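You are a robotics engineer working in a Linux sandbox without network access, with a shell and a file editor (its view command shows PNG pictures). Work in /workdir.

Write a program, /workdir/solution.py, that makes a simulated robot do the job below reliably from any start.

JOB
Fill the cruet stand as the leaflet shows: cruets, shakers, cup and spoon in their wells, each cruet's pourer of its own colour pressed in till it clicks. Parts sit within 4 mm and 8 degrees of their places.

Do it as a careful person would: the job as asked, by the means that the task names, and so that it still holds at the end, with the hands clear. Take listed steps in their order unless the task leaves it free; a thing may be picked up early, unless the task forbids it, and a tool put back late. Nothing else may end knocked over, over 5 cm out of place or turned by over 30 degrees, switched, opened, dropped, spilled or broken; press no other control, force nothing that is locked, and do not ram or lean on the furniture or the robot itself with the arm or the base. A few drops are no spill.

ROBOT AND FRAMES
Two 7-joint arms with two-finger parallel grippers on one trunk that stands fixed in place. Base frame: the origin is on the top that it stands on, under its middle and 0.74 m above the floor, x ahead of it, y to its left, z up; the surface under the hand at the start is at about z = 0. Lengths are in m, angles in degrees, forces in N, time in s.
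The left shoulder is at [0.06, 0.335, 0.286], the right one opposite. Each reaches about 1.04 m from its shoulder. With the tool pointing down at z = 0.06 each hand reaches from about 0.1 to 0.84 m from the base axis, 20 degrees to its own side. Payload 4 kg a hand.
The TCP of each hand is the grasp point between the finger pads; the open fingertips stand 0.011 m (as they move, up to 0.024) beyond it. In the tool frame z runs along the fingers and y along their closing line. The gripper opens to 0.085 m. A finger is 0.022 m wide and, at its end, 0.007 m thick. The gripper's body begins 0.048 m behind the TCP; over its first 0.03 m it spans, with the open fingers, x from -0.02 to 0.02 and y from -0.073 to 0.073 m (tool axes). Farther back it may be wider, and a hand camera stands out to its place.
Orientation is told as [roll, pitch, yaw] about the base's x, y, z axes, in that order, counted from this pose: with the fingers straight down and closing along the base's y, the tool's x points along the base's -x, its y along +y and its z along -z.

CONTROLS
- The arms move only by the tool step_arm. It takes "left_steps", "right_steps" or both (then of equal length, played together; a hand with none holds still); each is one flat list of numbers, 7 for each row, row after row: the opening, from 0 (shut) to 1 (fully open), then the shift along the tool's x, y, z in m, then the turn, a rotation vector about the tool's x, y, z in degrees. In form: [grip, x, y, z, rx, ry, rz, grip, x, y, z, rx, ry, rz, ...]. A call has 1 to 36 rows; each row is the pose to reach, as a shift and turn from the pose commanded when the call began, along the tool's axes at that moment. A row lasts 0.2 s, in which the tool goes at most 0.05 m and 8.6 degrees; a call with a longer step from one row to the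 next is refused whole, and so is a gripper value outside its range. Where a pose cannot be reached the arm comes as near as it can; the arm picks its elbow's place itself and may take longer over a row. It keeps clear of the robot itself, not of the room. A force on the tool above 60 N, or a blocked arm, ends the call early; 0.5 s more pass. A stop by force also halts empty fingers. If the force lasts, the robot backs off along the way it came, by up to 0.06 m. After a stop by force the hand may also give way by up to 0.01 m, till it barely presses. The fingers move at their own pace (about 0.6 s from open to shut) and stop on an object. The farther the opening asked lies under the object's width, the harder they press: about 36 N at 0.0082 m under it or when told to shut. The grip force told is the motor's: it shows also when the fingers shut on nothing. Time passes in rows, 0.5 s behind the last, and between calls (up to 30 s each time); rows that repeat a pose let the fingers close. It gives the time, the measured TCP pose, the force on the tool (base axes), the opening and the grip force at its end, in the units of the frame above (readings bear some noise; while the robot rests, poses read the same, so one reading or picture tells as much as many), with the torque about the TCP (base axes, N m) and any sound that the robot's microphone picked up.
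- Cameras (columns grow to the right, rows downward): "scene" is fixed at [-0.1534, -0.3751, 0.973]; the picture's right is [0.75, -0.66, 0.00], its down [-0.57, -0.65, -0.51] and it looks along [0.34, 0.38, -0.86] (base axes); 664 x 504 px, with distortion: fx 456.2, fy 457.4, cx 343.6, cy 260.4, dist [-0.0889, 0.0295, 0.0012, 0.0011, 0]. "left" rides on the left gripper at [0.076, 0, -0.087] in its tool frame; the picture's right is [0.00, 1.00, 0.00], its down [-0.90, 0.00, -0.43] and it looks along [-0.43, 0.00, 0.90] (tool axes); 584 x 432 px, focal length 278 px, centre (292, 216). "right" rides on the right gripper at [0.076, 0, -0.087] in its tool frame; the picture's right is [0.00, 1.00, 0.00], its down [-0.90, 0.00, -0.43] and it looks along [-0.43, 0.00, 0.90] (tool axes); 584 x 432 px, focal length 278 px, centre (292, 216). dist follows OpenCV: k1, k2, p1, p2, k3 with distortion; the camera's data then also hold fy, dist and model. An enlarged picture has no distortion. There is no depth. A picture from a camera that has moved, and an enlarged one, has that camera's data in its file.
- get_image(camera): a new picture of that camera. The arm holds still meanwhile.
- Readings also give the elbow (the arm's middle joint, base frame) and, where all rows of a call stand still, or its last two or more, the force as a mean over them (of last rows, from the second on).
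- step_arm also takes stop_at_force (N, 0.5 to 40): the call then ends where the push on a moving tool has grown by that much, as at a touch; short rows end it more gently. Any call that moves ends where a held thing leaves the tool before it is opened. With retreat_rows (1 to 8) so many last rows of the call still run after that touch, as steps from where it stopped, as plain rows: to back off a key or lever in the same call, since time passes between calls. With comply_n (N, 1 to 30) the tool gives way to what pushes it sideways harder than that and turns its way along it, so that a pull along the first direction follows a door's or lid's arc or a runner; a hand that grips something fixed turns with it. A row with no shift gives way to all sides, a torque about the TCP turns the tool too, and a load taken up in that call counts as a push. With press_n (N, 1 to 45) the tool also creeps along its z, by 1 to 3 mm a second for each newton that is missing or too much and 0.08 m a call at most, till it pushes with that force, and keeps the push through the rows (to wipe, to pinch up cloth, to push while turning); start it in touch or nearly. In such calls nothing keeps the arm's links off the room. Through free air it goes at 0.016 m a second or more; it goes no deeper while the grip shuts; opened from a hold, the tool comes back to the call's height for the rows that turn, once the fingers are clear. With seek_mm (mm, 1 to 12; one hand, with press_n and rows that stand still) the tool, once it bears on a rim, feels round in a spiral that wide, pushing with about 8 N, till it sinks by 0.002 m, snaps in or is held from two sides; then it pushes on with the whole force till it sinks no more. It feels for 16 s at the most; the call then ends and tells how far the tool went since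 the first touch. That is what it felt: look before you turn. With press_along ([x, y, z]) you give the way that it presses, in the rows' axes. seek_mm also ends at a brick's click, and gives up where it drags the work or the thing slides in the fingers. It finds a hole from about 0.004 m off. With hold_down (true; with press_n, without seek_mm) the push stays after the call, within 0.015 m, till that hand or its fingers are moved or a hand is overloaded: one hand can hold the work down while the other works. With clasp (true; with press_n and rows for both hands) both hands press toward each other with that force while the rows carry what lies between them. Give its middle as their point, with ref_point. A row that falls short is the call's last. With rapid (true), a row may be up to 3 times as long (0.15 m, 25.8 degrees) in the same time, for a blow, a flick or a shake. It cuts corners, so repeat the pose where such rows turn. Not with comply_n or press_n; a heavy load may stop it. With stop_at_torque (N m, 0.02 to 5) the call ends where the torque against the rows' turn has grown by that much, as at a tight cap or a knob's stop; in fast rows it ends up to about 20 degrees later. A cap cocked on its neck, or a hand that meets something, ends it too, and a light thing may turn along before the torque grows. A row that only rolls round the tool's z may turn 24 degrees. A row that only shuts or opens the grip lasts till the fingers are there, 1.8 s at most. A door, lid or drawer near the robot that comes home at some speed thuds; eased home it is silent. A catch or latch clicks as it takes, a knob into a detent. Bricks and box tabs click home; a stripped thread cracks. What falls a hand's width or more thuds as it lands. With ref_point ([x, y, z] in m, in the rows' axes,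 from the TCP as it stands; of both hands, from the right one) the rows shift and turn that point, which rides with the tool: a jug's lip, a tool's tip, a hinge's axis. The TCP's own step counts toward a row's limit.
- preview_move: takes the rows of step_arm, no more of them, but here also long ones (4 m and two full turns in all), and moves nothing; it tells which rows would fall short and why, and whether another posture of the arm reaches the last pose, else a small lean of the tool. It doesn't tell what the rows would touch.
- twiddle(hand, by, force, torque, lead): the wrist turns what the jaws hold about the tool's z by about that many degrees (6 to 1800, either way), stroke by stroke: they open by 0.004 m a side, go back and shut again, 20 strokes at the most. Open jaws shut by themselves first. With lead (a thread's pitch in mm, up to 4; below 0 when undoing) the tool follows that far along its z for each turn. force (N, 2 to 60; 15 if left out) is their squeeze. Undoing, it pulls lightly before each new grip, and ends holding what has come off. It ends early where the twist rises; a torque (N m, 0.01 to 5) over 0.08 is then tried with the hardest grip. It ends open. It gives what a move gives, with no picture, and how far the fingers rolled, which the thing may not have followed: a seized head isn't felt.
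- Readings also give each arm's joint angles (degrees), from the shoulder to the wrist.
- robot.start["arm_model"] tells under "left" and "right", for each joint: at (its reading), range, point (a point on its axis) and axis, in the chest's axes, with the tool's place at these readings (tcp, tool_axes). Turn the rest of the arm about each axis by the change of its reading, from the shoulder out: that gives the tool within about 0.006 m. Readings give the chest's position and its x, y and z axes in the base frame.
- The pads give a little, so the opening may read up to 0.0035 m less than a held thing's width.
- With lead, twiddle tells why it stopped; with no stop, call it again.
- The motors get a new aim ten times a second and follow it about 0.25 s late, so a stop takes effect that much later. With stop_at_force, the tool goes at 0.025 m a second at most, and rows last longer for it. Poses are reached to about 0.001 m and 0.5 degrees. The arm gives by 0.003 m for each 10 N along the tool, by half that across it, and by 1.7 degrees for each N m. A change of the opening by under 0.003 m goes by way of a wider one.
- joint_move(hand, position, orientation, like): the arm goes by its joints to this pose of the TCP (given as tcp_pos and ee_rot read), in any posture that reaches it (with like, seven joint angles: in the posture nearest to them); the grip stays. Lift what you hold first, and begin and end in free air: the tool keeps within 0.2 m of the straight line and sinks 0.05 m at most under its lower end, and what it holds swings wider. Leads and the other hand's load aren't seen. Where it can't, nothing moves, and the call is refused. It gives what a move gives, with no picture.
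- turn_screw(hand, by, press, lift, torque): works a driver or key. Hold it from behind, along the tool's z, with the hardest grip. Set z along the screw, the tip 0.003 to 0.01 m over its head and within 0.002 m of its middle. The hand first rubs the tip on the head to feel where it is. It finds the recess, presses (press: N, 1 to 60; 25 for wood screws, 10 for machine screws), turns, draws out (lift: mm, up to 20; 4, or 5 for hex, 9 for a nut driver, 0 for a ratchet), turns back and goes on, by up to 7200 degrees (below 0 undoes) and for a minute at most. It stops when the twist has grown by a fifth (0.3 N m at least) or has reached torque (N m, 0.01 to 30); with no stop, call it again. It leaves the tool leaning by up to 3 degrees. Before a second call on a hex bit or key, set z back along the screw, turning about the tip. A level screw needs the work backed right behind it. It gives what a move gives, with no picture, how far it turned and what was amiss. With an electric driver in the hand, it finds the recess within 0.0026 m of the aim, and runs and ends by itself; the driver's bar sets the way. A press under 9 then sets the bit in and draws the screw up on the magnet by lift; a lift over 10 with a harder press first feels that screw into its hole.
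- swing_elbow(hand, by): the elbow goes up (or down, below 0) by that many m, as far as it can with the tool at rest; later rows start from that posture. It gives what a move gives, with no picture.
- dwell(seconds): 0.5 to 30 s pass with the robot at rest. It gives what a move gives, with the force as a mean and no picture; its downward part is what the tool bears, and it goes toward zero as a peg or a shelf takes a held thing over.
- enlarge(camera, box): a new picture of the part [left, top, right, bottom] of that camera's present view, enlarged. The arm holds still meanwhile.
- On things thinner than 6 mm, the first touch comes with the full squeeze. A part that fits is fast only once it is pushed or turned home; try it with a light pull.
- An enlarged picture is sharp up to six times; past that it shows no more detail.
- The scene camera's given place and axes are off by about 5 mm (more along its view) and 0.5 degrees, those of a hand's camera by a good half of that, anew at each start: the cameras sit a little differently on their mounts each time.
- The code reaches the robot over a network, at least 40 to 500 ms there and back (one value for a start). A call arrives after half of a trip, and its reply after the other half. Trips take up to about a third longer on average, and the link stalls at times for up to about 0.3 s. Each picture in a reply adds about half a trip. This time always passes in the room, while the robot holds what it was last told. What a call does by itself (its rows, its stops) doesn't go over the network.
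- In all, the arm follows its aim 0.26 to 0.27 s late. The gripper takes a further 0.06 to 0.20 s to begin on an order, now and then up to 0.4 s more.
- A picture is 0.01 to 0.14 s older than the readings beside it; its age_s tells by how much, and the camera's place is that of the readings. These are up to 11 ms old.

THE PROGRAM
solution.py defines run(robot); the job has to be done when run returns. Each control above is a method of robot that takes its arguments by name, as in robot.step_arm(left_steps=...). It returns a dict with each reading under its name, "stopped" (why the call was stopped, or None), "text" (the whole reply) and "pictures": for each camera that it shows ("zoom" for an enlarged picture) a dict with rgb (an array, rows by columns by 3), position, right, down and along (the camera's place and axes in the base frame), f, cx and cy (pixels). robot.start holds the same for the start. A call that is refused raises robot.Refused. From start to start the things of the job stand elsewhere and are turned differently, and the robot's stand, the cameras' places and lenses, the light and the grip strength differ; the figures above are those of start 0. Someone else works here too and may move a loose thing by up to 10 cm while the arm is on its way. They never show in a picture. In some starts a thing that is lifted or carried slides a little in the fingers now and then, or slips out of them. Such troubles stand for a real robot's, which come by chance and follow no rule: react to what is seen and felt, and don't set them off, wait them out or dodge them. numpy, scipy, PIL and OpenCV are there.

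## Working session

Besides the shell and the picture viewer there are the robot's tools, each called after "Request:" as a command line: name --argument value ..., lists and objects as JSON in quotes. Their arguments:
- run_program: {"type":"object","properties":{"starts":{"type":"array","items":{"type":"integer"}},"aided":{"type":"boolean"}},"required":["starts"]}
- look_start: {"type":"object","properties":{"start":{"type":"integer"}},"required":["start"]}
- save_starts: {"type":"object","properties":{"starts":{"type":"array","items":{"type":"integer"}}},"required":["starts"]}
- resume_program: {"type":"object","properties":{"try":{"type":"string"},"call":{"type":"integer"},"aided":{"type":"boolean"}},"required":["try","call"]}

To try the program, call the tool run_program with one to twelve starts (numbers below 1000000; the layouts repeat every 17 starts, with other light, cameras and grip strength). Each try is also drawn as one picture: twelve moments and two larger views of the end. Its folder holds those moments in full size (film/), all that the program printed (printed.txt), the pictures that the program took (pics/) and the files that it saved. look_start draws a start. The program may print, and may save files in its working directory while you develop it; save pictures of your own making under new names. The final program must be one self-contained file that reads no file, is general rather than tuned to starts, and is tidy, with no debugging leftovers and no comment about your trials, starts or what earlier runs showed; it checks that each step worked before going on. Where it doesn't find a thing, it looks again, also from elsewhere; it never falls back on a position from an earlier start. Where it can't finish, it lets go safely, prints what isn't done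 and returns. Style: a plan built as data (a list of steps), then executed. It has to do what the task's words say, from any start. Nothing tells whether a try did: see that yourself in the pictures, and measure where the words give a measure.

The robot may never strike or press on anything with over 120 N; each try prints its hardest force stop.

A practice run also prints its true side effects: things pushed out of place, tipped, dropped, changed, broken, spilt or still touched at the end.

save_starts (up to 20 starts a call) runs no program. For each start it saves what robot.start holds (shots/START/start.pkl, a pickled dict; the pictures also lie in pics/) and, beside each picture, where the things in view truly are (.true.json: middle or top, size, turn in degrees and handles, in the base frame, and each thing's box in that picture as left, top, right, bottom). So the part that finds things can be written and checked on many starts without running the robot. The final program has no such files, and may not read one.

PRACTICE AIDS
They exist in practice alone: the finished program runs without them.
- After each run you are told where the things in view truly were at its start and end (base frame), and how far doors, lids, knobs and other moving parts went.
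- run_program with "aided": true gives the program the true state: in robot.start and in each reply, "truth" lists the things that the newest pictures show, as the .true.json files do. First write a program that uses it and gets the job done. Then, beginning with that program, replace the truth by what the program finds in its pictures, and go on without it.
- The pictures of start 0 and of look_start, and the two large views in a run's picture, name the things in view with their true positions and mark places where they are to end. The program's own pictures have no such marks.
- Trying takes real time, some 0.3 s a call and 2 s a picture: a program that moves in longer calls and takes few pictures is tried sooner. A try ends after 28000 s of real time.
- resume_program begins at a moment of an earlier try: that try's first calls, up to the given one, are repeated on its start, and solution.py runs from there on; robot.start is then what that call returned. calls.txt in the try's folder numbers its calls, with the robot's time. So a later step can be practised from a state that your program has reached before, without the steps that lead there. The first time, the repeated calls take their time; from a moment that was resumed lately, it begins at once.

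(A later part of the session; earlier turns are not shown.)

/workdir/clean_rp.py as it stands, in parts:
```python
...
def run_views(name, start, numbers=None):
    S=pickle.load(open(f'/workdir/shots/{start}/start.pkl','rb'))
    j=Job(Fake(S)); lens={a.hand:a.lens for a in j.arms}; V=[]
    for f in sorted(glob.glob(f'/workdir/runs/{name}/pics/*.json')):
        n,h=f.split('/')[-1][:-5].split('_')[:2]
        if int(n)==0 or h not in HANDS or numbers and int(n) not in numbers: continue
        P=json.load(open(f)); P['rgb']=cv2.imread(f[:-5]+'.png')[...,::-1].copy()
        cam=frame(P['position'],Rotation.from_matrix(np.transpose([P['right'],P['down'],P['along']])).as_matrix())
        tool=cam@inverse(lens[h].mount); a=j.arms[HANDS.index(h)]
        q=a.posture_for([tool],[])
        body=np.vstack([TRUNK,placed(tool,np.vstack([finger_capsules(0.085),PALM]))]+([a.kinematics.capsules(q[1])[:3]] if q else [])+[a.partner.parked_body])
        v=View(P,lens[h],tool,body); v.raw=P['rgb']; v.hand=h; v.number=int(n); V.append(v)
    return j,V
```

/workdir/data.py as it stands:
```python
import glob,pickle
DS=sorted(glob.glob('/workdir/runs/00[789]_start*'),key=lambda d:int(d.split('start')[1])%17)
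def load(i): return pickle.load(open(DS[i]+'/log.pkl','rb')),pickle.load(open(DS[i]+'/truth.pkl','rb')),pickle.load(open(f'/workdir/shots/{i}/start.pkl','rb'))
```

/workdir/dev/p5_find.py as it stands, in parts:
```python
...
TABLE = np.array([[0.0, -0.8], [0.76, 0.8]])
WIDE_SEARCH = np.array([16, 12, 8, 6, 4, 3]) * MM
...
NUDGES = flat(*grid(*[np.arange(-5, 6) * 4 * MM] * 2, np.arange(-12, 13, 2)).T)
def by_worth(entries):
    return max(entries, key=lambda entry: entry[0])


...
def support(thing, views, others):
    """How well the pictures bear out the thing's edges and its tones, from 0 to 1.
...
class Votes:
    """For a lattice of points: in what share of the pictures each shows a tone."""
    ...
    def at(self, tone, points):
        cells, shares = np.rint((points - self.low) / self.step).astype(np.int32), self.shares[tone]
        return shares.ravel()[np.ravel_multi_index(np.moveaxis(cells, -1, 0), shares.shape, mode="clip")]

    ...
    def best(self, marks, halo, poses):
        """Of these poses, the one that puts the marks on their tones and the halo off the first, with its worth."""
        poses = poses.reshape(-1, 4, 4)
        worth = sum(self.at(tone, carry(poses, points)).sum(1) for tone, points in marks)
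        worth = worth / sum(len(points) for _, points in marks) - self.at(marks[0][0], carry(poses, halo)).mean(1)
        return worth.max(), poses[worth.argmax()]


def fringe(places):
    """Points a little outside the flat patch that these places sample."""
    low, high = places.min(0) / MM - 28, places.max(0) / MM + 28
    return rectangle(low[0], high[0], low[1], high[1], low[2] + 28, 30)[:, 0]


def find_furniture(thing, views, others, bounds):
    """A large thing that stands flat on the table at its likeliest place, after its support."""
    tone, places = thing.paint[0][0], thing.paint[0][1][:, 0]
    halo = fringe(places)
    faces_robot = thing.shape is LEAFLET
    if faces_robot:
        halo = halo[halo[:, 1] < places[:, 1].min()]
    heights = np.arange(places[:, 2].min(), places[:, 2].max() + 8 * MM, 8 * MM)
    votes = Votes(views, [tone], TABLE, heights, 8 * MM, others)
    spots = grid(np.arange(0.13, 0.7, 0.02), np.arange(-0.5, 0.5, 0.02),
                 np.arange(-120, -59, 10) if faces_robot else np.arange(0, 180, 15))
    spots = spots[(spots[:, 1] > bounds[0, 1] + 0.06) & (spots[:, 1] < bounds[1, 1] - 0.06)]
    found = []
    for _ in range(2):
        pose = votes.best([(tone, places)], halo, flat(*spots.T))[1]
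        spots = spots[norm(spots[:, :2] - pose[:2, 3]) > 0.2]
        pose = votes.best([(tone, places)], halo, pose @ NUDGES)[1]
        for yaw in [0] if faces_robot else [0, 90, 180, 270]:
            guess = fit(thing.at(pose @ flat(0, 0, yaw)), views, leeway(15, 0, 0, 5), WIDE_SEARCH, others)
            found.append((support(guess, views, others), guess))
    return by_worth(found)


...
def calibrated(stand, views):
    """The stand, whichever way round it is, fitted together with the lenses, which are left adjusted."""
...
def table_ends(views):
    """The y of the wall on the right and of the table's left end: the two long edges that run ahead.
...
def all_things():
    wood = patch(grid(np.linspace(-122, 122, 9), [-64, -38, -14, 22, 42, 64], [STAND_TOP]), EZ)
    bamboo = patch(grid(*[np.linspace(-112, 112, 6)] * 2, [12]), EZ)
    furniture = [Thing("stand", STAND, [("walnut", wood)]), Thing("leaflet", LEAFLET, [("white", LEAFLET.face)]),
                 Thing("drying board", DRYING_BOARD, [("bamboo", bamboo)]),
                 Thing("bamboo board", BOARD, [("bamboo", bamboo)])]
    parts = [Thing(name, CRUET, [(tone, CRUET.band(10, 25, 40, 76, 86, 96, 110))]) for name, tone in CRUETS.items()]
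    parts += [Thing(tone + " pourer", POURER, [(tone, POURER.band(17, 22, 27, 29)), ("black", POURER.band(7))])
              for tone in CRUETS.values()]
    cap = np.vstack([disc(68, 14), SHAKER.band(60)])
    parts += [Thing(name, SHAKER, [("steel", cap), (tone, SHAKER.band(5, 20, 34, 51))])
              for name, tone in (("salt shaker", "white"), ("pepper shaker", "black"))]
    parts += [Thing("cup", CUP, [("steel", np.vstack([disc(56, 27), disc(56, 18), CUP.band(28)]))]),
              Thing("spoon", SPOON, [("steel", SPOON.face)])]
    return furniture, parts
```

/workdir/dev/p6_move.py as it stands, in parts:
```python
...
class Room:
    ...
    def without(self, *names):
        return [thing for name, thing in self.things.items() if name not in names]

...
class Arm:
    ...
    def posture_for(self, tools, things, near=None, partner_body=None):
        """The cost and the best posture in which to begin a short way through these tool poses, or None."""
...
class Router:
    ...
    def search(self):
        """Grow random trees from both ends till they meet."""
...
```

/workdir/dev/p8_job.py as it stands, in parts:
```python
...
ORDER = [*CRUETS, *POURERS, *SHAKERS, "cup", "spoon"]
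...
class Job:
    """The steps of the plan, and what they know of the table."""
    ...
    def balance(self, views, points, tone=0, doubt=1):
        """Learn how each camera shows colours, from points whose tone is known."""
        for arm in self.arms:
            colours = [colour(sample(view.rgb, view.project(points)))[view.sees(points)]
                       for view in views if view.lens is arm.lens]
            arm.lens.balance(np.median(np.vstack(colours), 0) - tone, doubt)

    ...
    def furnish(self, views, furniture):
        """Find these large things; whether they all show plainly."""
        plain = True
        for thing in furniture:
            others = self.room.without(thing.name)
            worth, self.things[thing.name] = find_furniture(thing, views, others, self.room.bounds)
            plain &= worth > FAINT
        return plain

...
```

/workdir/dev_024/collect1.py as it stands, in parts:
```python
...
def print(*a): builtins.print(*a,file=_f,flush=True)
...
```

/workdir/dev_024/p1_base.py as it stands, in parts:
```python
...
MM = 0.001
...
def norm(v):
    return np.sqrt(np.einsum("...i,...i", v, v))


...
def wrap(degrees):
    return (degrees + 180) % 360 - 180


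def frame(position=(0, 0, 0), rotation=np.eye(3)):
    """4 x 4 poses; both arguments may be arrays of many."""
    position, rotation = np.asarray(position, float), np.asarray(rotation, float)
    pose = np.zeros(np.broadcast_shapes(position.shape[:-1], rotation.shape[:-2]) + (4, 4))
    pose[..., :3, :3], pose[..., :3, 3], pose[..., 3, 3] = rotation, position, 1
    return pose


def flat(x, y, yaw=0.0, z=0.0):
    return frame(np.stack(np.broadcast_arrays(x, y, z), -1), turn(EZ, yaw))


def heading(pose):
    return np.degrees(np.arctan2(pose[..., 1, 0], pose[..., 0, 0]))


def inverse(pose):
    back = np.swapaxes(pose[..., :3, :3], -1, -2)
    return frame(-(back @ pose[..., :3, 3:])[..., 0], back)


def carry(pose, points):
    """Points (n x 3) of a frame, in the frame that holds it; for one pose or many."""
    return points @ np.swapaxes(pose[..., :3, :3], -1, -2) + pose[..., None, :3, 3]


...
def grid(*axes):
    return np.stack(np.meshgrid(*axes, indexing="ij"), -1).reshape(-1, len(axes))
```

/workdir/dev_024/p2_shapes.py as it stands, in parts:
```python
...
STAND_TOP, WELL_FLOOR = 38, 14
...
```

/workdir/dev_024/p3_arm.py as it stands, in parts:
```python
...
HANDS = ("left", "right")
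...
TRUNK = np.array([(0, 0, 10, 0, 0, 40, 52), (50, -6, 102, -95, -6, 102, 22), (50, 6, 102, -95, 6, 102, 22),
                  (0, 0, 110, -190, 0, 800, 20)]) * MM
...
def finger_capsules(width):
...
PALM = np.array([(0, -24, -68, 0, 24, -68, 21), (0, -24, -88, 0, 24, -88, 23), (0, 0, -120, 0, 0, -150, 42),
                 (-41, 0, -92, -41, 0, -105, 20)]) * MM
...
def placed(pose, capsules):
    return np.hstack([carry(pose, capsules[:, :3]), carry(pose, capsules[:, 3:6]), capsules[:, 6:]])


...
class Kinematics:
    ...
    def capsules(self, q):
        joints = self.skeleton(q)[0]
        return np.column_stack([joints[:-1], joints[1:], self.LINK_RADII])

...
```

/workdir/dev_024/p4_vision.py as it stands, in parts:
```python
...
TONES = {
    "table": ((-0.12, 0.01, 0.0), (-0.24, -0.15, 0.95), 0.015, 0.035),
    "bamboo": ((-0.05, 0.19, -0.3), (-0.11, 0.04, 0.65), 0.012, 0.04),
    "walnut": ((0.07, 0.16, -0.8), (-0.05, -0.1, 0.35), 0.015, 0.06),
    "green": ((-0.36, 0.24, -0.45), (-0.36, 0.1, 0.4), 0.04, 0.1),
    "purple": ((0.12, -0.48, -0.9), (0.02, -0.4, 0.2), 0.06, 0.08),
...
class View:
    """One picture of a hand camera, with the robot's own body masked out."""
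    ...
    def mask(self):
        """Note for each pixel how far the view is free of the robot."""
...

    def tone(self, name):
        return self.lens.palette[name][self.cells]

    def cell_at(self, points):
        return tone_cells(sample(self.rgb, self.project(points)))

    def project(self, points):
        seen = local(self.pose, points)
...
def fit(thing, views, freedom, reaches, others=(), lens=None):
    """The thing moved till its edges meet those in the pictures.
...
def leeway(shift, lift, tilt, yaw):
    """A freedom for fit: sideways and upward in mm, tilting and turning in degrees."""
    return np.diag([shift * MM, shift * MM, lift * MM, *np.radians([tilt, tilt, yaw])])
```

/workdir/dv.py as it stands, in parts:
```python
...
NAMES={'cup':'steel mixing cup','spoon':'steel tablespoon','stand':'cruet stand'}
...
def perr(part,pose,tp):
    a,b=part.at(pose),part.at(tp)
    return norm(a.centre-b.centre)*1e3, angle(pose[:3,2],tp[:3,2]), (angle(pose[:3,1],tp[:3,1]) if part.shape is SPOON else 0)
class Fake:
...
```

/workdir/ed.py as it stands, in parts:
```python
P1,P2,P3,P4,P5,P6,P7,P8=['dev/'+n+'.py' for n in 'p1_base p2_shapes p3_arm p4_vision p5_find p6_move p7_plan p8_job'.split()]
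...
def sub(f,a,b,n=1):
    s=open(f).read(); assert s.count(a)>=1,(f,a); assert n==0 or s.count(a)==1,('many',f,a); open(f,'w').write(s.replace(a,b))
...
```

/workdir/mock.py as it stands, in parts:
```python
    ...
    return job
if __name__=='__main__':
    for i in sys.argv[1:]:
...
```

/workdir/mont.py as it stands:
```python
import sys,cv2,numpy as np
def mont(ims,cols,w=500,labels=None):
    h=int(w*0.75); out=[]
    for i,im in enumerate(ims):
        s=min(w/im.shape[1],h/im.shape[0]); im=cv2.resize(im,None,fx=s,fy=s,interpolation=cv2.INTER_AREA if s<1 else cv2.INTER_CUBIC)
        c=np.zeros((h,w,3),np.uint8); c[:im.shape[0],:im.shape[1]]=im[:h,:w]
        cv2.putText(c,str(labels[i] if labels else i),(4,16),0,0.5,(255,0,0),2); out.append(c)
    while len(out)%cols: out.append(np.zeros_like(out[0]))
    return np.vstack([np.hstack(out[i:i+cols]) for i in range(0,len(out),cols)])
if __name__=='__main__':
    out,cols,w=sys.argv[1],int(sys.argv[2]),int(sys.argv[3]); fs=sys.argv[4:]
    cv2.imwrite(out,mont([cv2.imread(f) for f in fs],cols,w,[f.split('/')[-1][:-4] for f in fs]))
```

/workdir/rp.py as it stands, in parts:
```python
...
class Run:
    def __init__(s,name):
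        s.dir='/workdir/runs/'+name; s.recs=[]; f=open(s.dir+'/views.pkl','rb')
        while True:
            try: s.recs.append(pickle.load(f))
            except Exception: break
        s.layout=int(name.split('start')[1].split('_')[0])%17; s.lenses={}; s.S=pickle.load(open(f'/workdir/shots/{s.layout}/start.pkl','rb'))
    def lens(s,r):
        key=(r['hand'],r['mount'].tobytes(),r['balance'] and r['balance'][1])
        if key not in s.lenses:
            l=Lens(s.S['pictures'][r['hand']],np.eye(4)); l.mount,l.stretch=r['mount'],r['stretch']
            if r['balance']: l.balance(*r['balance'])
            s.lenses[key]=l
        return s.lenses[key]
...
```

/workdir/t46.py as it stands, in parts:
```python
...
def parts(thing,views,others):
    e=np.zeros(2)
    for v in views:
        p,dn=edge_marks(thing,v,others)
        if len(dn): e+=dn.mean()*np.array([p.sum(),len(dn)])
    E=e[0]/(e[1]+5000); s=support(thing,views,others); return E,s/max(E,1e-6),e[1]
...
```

```bash
cd /workdir && cat > surveys.py <<'E'
"""cached first 14 views of every full run: get(name) -> job, views"""
from dv import *
import json, os
RUNS=[os.path.basename(d) for p in ('019','021','024','028','029') for d in sorted(glob.glob(f'/workdir/runs/{p}_*'))]+[os.path.basename(d) for d in sorted(glob.glob('/workdir/runs/018_*'))]
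def build(name):
    start=int(name.split('start')[1]); d='/workdir/runs/'+name; out=[]
    if os.path.exists(d+'/views.pkl'):
        f=open(d+'/views.pkl','rb')
        for _ in range(14):
            r=pickle.load(f)
            if r['kind']!='view': break
            p=dict(r['picture']); p['rgb']=cv2.imdecode(np.frombuffer(p['rgb'],np.uint8),1)
            out.append((r['hand'],p,r['tool'],r['body'],r['mount']))
    else:
        S=pickle.load(open(f'/workdir/shots/{start}/start.pkl','rb')); j=Job(Fake(S))
        fs=sorted((int(os.path.basename(f).split('_')[0]),f) for f in glob.glob(d+'/pics/*.json') if 'zoom' not in f)
        for n,f in [x for x in fs if x[0]>0][:14]:
            h=os.path.basename(f)[:-5].split('_')[1]; a=j.arms[HANDS.index(h)]
            P=json.load(open(f)); P['rgb']=cv2.imread(f[:-5]+'.png')[...,::-1].copy()
            cam=frame(P['position'],Rotation.from_matrix(np.transpose([P['right'],P['down'],P['along']])).as_matrix())
            tool=cam@inverse(a.lens.mount); q=a.posture_for([tool],[])
            body=np.vstack([TRUNK,placed(tool,np.vstack([finger_capsules(0.085),PALM]))]+([a.kinematics.capsules(q[1])[:3]] if q else [])+[a.partner.parked_body])
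            out.append((h,P,tool,body,a.lens.mount))
    return out
def get(name):
    c=f'/workdir/tmp/sv_{name}.pkl'
    if not os.path.exists(c): pickle.dump(build(name),open(c,'wb'))
    recs=pickle.load(open(c,'rb')); layout=int(name.split('start')[1])%17
    j=Job(Fake(pickle.load(open(f'/workdir/shots/{layout}/start.pkl','rb')))); V=[]; done=set()
    for h,P,tool,body,mount in recs:
        a=j.arms[HANDS.index(h)]
        if h not in done: a.lens.mount=mount; done.add(h)
        v=View(P,a.lens,tool,body); v.raw=P['rgb']; v.hand=h; V.append(v)
    return j,V,layout
TRUTH={}
def truth(layout):
    if not os.path.exists('/workdir/tmp/truths.pkl'): pickle.dump({i:load(i)[1] for i in range(17)},open('/workdir/tmp/truths.pkl','wb'))
    return pickle.load(open('/workdir/tmp/truths.pkl','rb'))[layout]
def share():
    return RUNS[int(sys.argv[1])::2] if sys.argv[1] in '01' else [r for r in RUNS if r.split('start')[1] in sys.argv[1:]]
E
cat > tmp/m2.sh <<'E'
export OMP_NUM_THREADS=1 OPENBLAS_NUM_THREADS=1
(timeout 550 python -u $1 0 > tmp/o1.txt 2>&1 &  timeout 550 python -u $1 1 > tmp/o2.txt 2>&1; wait); cat tmp/o1.txt tmp/o2.txt | cut -c1-${W:-200}
E
cat > tmp/tl.py <<'E'
from surveys import *
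table = grid(np.linspace(0.1, 0.5, 30), np.linspace(-0.4, 0.45, 50), [0])
for name in share():
    j,V,lay=get(name); T=truth(lay); views=V[:8]
    j.balance(views, table, np.mean(TONES["table"][:2], 0), 2)
    j.room.bounds[:,1]=table_ends(views); s=name[4:].replace('start','')
    for thing in j.furniture[:2]:
        t0=time.time()
        w,t=find_furniture(thing,views,j.room.without(thing.name),j.room.bounds); j.things[thing.name]=t
        s+=' %.2f/%.0f'%(w,norm((t.centre-T[NAMES.get(t.name,t.name)]['centre'])[:2])*1e3)
    print(s,end=' | ')
print()
E
python -c "
from surveys import *; truth(0); print(len(RUNS))"; time W=3000 bash tmp/m2.sh tmp/tl.py
```

```text
58
34 0.51/2 0.35/3 | 36 0.53/4 0.34/2 | 38 0.49/1 0.38/2 | 42 0.41/2 0.16/40 | 46 0.53/2 0.34/2 | 49 0.56/2 0.35/1 | 51 0.55/2 0.21/114 | 53 0.48/3 0.35/2 | 55 0.46/1 0.34/3 | 57 0.48/3 0.38/3 | 59 0.48/3 0.32/1 | 61 0.55/4 0.37/3 | 63 0.45/4 0.37/2 | 65 0.49/4 0.36/4 | 67 0.49/3 0.38/3 | 69 0.52/4 0.34/6 | 71 0.46/3 0.38/2 | 73 0.37/4 0.33/1 | 75 0.47/3 0.30/7 | 77 0.51/0 0.12/166 | 79 0.43/5 0.36/12 | 81 0.58/1 0.37/2 | 83 0.55/4 0.34/2 | 85 0.53/4 0.33/4 | 0 0.50/4 0.36/4 | 12 0.51/7 0.34/7 | 2 0.27/12 0.37/3 | 4 0.40/1 0.33/4 | 7 0.49/5 0.33/5 | 
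35 0.48/5 0.35/6 | 37 0.42/3 0.37/1 | 41 0.47/4 0.37/1 | 44 0.35/6 0.32/4 | 47 0.50/2 0.36/2 | 50 0.56/1 0.39/5 | 52 0.55/3 0.35/3 | 54 0.37/3 0.37/2 | 56 0.47/5 0.32/4 | 58 0.46/3 0.35/2 | 60 0.34/6 0.33/3 | 62 0.49/4 0.36/2 | 64 0.41/3 0.33/4 | 66 0.40/4 0.30/4 | 68 0.48/4 0.34/4 | 70 0.52/3 0.31/4 | 72 0.47/2 0.37/1 | 74 0.48/2 0.36/2 | 76 0.49/4 0.15/185 | 78 0.49/2 0.24/13 | 80 0.45/4 0.32/6 | 82 0.42/7 0.32/5 | 84 0.43/2 0.38/1 | 86 0.43/7 0.34/3 | 1 0.57/1 0.34/9 | 13 0.56/0 0.34/1 | 3 0.48/5 0.37/3 | 6 0.46/2 0.39/1 | 9 0.32/6 0.32/12 | 
real	0m43.871s
user	1m14.951s
sys	0m10.003s
```

```bash
cd /workdir && cat > tmp/tl2.py <<'E'
from surveys import *
table = grid(np.linspace(0.1, 0.5, 30), np.linspace(-0.4, 0.45, 50), [0])
_tone=View.tone
def tone(self,name):
    if name!='print': return _tone(self,name)
    grey=self.features[...,0]
    detail=np.abs(grey-cv2.GaussianBlur(grey,(0,0),2))
    return np.minimum(cv2.GaussianBlur(np.minimum(detail/6,1),(0,0),3)*2,1)
View.tone=tone
if __name__=='__main__':
  for name in share():
    j,V,lay=get(name); T=truth(lay); views=V[:8]
    j.balance(views, table, np.mean(TONES["table"][:2], 0), 2)
    j.room.bounds[:,1]=table_ends(views); s=name[4:].replace('start','')
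    st=find_furniture(j.furniture[0],views,[],j.room.bounds)[1]
    thing=j.furniture[1]; places=thing.paint[0][1][:,0]; halo=fringe(places); halo=halo[halo[:,1]<places[:,1].min()]
    heights = np.arange(places[:, 2].min(), places[:, 2].max() + 8 * MM, 8 * MM)
    votes = Votes(views, ['white','print'], TABLE, heights, 8 * MM, [st])
    spots = grid(np.arange(0.13, 0.7, 0.02), np.arange(-0.5, 0.5, 0.02), np.arange(-120, -59, 10)); P=flat(*spots.T)
    tc=np.array(T['leaflet']['centre'][:2]); e=norm(spots[:,:2]-tc)
    W={t:votes.at(t,carry(P,places)).mean(1)-votes.at(t,carry(P,halo)).mean(1) for t in ('white','print')}
    W['sum']=W['white']+W['print']
    for t,w in W.items(): s+=' %s %3.0f %5.2f'%(t[0],e[w.argmax()]*1e3,w[e<0.03].max()-w[e>0.06].max())
    print(s)
E
time W=3000 bash tmp/m2.sh tmp/tl2.py | paste - -
```

```text
34 w  10  0.03 p  21  0.04 s  10  0.08	36 w  22  0.07 p  22  0.04 s  22  0.13
38 w   8  0.01 p  54  0.01 s  15  0.09	42 w 586 -0.04 p   5  0.03 s   5  0.09
46 w  12  0.04 p  12  0.07 s  12  0.14	49 w   8  0.07 p   8  0.09 s   8  0.17
51 w 122 -0.01 p  24  0.04 s  10  0.06	53 w   7  0.04 p  22  0.02 s   7  0.09
55 w   8  0.04 p  15  0.02 s  15  0.12	57 w  13  0.05 p  51  0.01 s  13  0.10
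59 w   5  0.06 p   5  0.03 s   5  0.13	61 w  22  0.03 p   9  0.01 s   9  0.02
63 w  12  0.05 p  12  0.01 s  12  0.15	65 w   4  0.05 p   4  0.07 s   4  0.12
67 w  11  0.02 p  30  0.03 s  11  0.08	69 w  20  0.06 p   4  0.06 s  20  0.14
71 w 184 -0.03 p   2  0.05 s   2  0.09	73 w   4  0.03 p   4  0.07 s   4  0.10
75 w   9  0.03 p   9  0.07 s   9  0.11	77 w 182 -0.08 p   3  0.10 s   3  0.12
79 w   4  0.05 p   4  0.05 s   4  0.10	81 w   9  0.04 p   9  0.05 s   9  0.13
83 w   8  0.05 p   8  0.09 s   8  0.15	85 w  10  0.02 p  10  0.03 s  21  0.08
0 w  10  0.04 p  24  0.05 s  21  0.09	12 w  12  0.02 p  12  0.03 s  12  0.14
2 w   7  0.09 p  22  0.04 s   7  0.12	4 w   8  0.01 p   8  0.03 s  15  0.08
7 w   9  0.03 p   9  0.06 s   9  0.11	35 w  16  0.04 p   4  0.05 s   4  0.08
37 w   2  0.05 p   2  0.05 s   2  0.11	41 w   9  0.04 p   9  0.06 s   9  0.11
44 w  11  0.02 p  21  0.03 s  21  0.08	47 w   9  0.04 p   9  0.02 s   9  0.13
50 w  11  0.02 p  30  0.03 s  11  0.08	52 w   4  0.08 p   4  0.06 s   4  0.13
54 w   2  0.05 p   2  0.05 s   2  0.10	56 w   4  0.06 p   4  0.06 s   4  0.12
58 w   9  0.04 p   9  0.05 s   9  0.11	60 w   3  0.05 p   3  0.08 s   3  0.17
62 w   4  0.05 p  25  0.01 s   4  0.11	64 w   9  0.04 p   9  0.02 s   9  0.13
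66 w   8  0.06 p   8  0.06 s   8  0.15	68 w  10  0.03 p  24  0.04 s  24  0.08
70 w   7  0.04 p  22  0.04 s  22  0.10	72 w   8  0.01 p  54  0.01 s  15  0.09
74 w  13  0.05 p  31 -0.00 s  13  0.10	76 w 667 -0.13 p   5  0.05 s   5  0.10
78 w  22  0.03 p  23  0.05 s  21  0.04	80 w  12  0.05 p  12  0.02 s  12  0.15
82 w   4  0.05 p  19  0.06 s   4  0.11	84 w  11  0.02 p  30  0.03 s  11  0.08
86 w   4  0.04 p   4  0.04 s   4  0.09	1 w   4  0.07 p   4  0.05 s   4  0.12
13 w   9  0.06 p   9  0.02 s   9  0.13	3 w 184 -0.00 p  20  0.06 s   2  0.10
6 w  13  0.04 p  51 -0.01 s  13  0.08	9 w  21  0.06 p  19  0.06 s  21  0.17
real	0m40.288s
user	1m10.531s
sys	0m6.324s
```

```bash
cd /workdir && cp -r dev dev_028 && cat ed.py && python - <<'E'
from ed import *
sub(P4,'''    def tone(self, name):
        return self.lens.palette[name][self.cells]
''','''    def tone(self, name):
        """For each pixel how likely it shows a tone; print is white with fine detail, unlike glare on the table."""
        if name != "print":
            return self.lens.palette[name][self.cells]
        detail = np.abs(self.features[..., 0] - cv2.GaussianBlur(self.features[..., 0], (0, 0), 2))
        return self.tone("white") / 2 + np.minimum(cv2.GaussianBlur(np.minimum(detail / 6, 1), (0, 0), 3), 0.5)
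''')
sub(P5,'''        halo = halo[halo[:, 1] < places[:, 1].min()]
    heights''','''        tone, halo = "print", halo[halo[:, 1] < places[:, 1].min()]
    heights''')
sub(P5,'''    found = []
    for _ in range(2):
        pose = votes.best([(tone, places)], halo, flat(*spots.T))[1]
        spots = spots[norm(spots[:, :2] - pose[:2, 3]) > 0.2]
        pose = votes.best([(tone, places)], halo, pose @ NUDGES)[1]
        for yaw in [0] if faces_robot else [0, 90, 180, 270]:
            guess = fit(thing.at(pose @ flat(0, 0, yaw)), views, leeway(15, 0, 0, 5), WIDE_SEARCH, others)
            found.append((support(guess, views, others), guess))
    return by_worth(found)
''','''    poses, found = [] if thing.pose is None else [thing.pose], []
    for gap in (0.04, 0.2, 0):
        pose = votes.best([(tone, places)], halo, flat(*spots.T))[1]
        spots = spots[norm(spots[:, :2] - pose[:2, 3]) > gap]
        poses.append(votes.best([(tone, places)], halo, pose @ NUDGES)[1])
    for pose, yaw in itertools.product(poses, [0] if faces_robot else [0, 90, 180, 270]):
        guess = fit(thing.at(pose @ flat(0, 0, yaw)), views, leeway(15, 0, 0, 5), WIDE_SEARCH, others)
        found.append((support(guess, views, others), guess))
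    return by_worth(found)
''')
sub(P8,'''            others = self.room.without(thing.name)
            worth, self.things[thing.name] = find_furniture(thing, views, others, self.room.bounds)
''','''            thing, others = self.things.get(thing.name, thing), self.room.without(thing.name)
            worth, self.things[thing.name] = find_furniture(thing, views, others, self.room.bounds)
''')
E
cat > tmp/tl3.py <<'E'
from surveys import *
import dv
table = grid(np.linspace(0.1, 0.5, 30), np.linspace(-0.4, 0.45, 50), [0])
def furn(name):
    j,V,lay=get(name); T=truth(lay); views=V[:8]
    def rep(names):
        s=''
        for n in names:
            t=j.things[n]; tt=T[NAMES.get(n,n)]; ye=wrap(heading(t.pose)-tt['yaw'])
            if n=='bamboo board': ye=(ye+45)%90-45
            e=norm((t.centre-tt['centre'])[:2])*1e3
            s+=' %.2f/%.0f'%(support(t,views,j.room.without(n)),e)+('!'*int(e>12))+(' Y%.0f'%ye if abs(ye)>3 else '')
        return s
    j.balance(views, table, np.mean(TONES["table"][:2], 0), 2)
    j.room.bounds[:,1]=table_ends(views); s=name[9:]
    j.furnish(views,j.furniture[:2]); s+=rep(['stand','leaflet'])+' ->'
    j.room.bounds[1, 0] = j.things["leaflet"].high[0]
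    views=V
    j.things["stand"] = calibrated(find_furniture(j.things["stand"], views, [], j.room.bounds)[1], views)
    for view in views: view.mask()
    j.balance(views, carry(j.things["stand"].pose, grid(np.linspace(-130, 130, 40), [-70, -12, -8, 72], [STAND_TOP + 0.5]) * MM))
    j.room.bounds[:,1]=table_ends(views)
    j.furnish(views,j.furniture[1:]); s+=rep([t.name for t in j.furniture])
    j.room.bounds[1, 0] = j.things["leaflet"].high[0]
    pickle.dump(({n:t.pose for n,t in j.things.items()},j.room.bounds,[(a.lens.mount,a.lens.stretch) for a in j.arms]),open(f'tmp/sf_{name}.pkl','wb'))
    return s+' wall %d:%.0f'%(lay,j.room.bounds[0,1]*1e3)
if __name__=='__main__':
    for name in share(): print(furn(name))
E
time W=3000 bash tmp/m2.sh tmp/tl3.py
```

```text
P1,P2,P3,P4,P5,P6,P7,P8=['dev/'+n+'.py' for n in 'p1_base p2_shapes p3_arm p4_vision p5_find p6_move p7_plan p8_job'.split()]
XD='dev/x_debug.py'
def sub(f,a,b,n=1):
    s=open(f).read(); assert s.count(a)>=1,(f,a); assert n==0 or s.count(a)==1,('many',f,a); open(f,'w').write(s.replace(a,b))
def cut(f,a,b,new):
    """replace from the start of a up to (not including) b"""
    s=open(f).read(); assert s.count(a)==1,(f,a,s.count(a)); i=s.index(a); j=s.index(b,i+1); open(f,'w').write(s[:i]+new+s[j:])
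34 0.53/3 0.35/3 -> 0.55/1 0.43/1 0.46/1 0.40/1 wall 0:-540
36 0.53/4 0.33/2 -> 0.56/0 0.35/2 0.49/0 0.44/1 wall 2:-440
38 0.49/1 0.38/2 -> 0.55/1 0.42/1 0.49/1 0.45/1 wall 4:-540
42 0.41/2 0.28/4 -> 0.56/1 0.38/3 0.39/2 0.39/2 wall 8:-740
46 0.53/2 0.36/2 -> 0.53/0 0.43/1 0.45/1 0.43/1 wall 12:-640
49 0.56/2 0.35/1 -> 0.59/1 0.42/4 0.44/2 0.48/0 wall 15:-440
51 0.55/2 0.34/1 -> 0.56/0 0.43/1 0.47/2 0.39/1 wall 0:-540
53 0.48/3 0.31/13! -> 0.56/0 0.43/1 0.50/1 0.46/1 wall 2:-440
55 0.46/1 0.36/3 -> 0.55/0 0.44/1 0.49/1 0.44/1 wall 4:-540
57 0.48/3 0.38/4 -> 0.57/0 0.45/1 0.50/1 0.53/0 wall 6:-540
59 0.48/3 0.32/1 -> 0.56/1 0.41/0 0.37/2 0.41/2 wall 8:-740
61 0.55/4 0.37/3 -> 0.55/0 0.40/1 0.39/1 0.41/1 wall 10:-540
63 0.45/4 0.36/2 -> 0.54/0 0.44/0 0.47/0 0.47/0 wall 12:-642
65 0.49/4 0.36/4 -> 0.58/0 0.42/1 0.50/1 0.43/1 wall 14:-490
67 0.49/3 0.38/3 -> 0.55/0 0.42/1 0.52/1 0.46/1 wall 16:-640
69 0.52/4 0.33/4 -> 0.54/0 0.40/1 0.42/0 0.46/1 wall 1:-692
71 0.46/3 0.38/2 -> 0.57/0 0.40/3 0.49/1 0.39/1 wall 3:-590
73 0.37/4 0.33/1 -> 0.57/0 0.42/3 0.37/1 0.46/1 wall 5:-540
75 0.47/3 0.28/3 -> 0.54/1 0.44/0 0.48/1 0.44/0 wall 7:-640
77 0.51/0 0.25/9 -> 0.55/1 0.24/9 0.35/2 0.34/1 wall 9:-590
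79 0.43/5 0.30/12 -> 0.55/1 0.43/2 0.47/3 0.42/0 wall 11:-640
81 0.58/1 0.37/2 -> 0.57/1 0.44/1 0.52/3 0.46/2 wall 13:-640
83 0.55/4 0.33/2 -> 0.57/0 0.41/2 0.40/1 0.42/0 wall 15:-440
85 0.53/4 0.31/4 -> 0.53/2 0.38/1 0.45/2 0.40/1 wall 0:-540
0 0.50/4 0.36/3 -> 0.55/1 0.42/1 0.48/1 0.40/1 wall 0:-540
12 0.51/7 0.33/9 -> 0.53/0 0.40/0 0.46/1 0.44/1 wall 12:-640
2 0.27/12 Y177 0.37/3 -> 0.55/0 0.42/2 0.51/1 0.46/0 wall 2:-440
4 0.40/1 0.35/3 -> 0.55/0 0.41/1 0.50/1 0.44/1 wall 4:-542
7 0.49/5 0.33/11 -> 0.56/0 0.41/2 0.49/0 0.45/1 wall 7:-640
35 0.48/5 0.35/5 -> 0.56/0 0.42/3 0.43/1 0.50/0 wall 1:-690
37 0.42/3 0.37/1 -> 0.55/0 0.38/0 0.47/1 0.39/1 wall 3:-590
41 0.47/4 0.37/1 -> 0.56/0 0.41/2 0.50/1 0.47/1 wall 7:-642
44 0.35/6 0.30/15! -> 0.54/1 0.36/1 0.41/1 0.42/1 wall 10:-540
47 0.50/2 0.36/2 -> 0.56/0 0.42/1 0.53/2 0.50/1 wall 13:-640
50 0.56/1 0.31/12! -> 0.56/1 0.44/1 0.53/2 0.45/1 wall 16:-640
52 0.55/3 0.34/3 -> 0.55/0 0.42/1 0.43/1 0.49/1 wall 1:-690
54 0.38/5 0.35/1 -> 0.58/0 0.42/0 0.50/1 0.38/2 wall 3:-590
56 0.47/5 0.32/4 -> 0.57/0 0.43/0 0.36/1 0.45/1 wall 5:-540
58 0.46/3 0.29/10 -> 0.55/0 0.41/1 0.51/1 0.46/1 wall 7:-640
60 0.34/6 0.32/7 -> 0.57/0 0.38/1 0.42/1 0.42/1 wall 9:-592
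62 0.49/4 0.35/2 -> 0.58/1 0.41/1 0.49/2 0.44/1 wall 11:-640
64 0.41/3 0.33/4 -> 0.58/0 0.42/2 0.54/2 0.50/1 wall 13:-642
66 0.40/4 0.29/2 -> 0.57/0 0.42/2 0.41/2 0.46/1 wall 15:-440
68 0.48/4 0.34/1 -> 0.54/0 0.42/1 0.48/2 0.39/1 wall 0:-540
70 0.52/3 0.28/9 -> 0.56/0 0.42/1 0.49/0 0.44/0 wall 2:-440
72 0.47/2 0.37/1 -> 0.55/0 0.41/1 0.51/1 0.45/1 wall 4:-540
74 0.48/2 0.36/1 -> 0.55/0 0.42/1 0.49/1 0.50/1 wall 6:-540
76 0.49/4 0.34/8 -> 0.55/0 0.45/0 0.35/2 0.34/2 wall 8:-742
78 0.49/2 0.37/6 -> 0.56/1 0.39/0 0.43/2 0.42/1 wall 10:-542
80 0.45/4 0.32/5 -> 0.50/1 0.37/4 0.48/3 0.45/1 wall 12:-640
82 0.42/7 0.29/3 -> 0.54/1 0.39/3 0.47/2 0.43/2 wall 14:-490
84 0.43/2 0.37/4 -> 0.55/1 0.41/1 0.53/2 0.45/0 wall 16:-640
86 0.43/7 0.31/10 -> 0.54/1 0.42/1 0.42/4 0.49/2 wall 1:-690
1 0.57/1 0.37/3 -> 0.55/0 0.44/3 0.45/1 0.50/1 wall 1:-690
13 0.56/0 0.34/1 -> 0.57/0 0.39/4 0.53/2 0.51/2 wall 13:-640
3 0.48/5 0.37/3 -> 0.54/0 0.37/3 0.46/2 0.40/1 wall 3:-590
6 0.46/2 0.39/1 -> 0.55/0 0.43/0 0.49/1 0.51/1 wall 6:-540
9 0.32/6 0.32/9 -> 0.55/1 0.35/1 0.44/1 0.44/1 wall 9:-590
real	5m7.126s
user	9m38.008s
sys	0m19.172s
```

```bash
cd /workdir
cat > tmp/tp.py <<'E'
from surveys import *
def ready(name):
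    j,V,lay=get(name); poses,bounds,ls=pickle.load(open(f'tmp/sf_{name}.pkl','rb'))
    for a,l in zip(j.arms,ls): a.lens.mount,a.lens.stretch=l
    for v in V: v.mask()
    j.room.bounds=bounds; j.things.update({t.name:t.at(poses[t.name]) for t in j.furniture})
    j.balance(V, carry(j.things["stand"].pose, grid(np.linspace(-130, 130, 40), [-70, -12, -8, 72], [STAND_TOP + 0.5]) * MM))
    return j,V,lay
if __name__=='__main__':
  for name in share():
    j,V,lay=ready(name); j.search(ORDER,V); s=name[9:]+' L%d'%lay
    for n in ORDER:
        if n not in j.things: s+=' | %s MISSING'%n; continue
        e=perr(j.parts[n],j.things[n].pose,POSES[lay][n])
        if e[0]>10 or e[1]>30: s+=' | %s %.0fmm %.0fdeg'%(n,*e[:2])
    print(s)
E
export OMP_NUM_THREADS=1 OPENBLAS_NUM_THREADS=1
nohup python -u tmp/tp.py 0 > tmp/p0.txt 2>&1 &
nohup python -u tmp/tp.py 1 > tmp/p1.txt 2>&1 &
./build.sh dev/x_debug.py
```

```text
2621 solution.py
```

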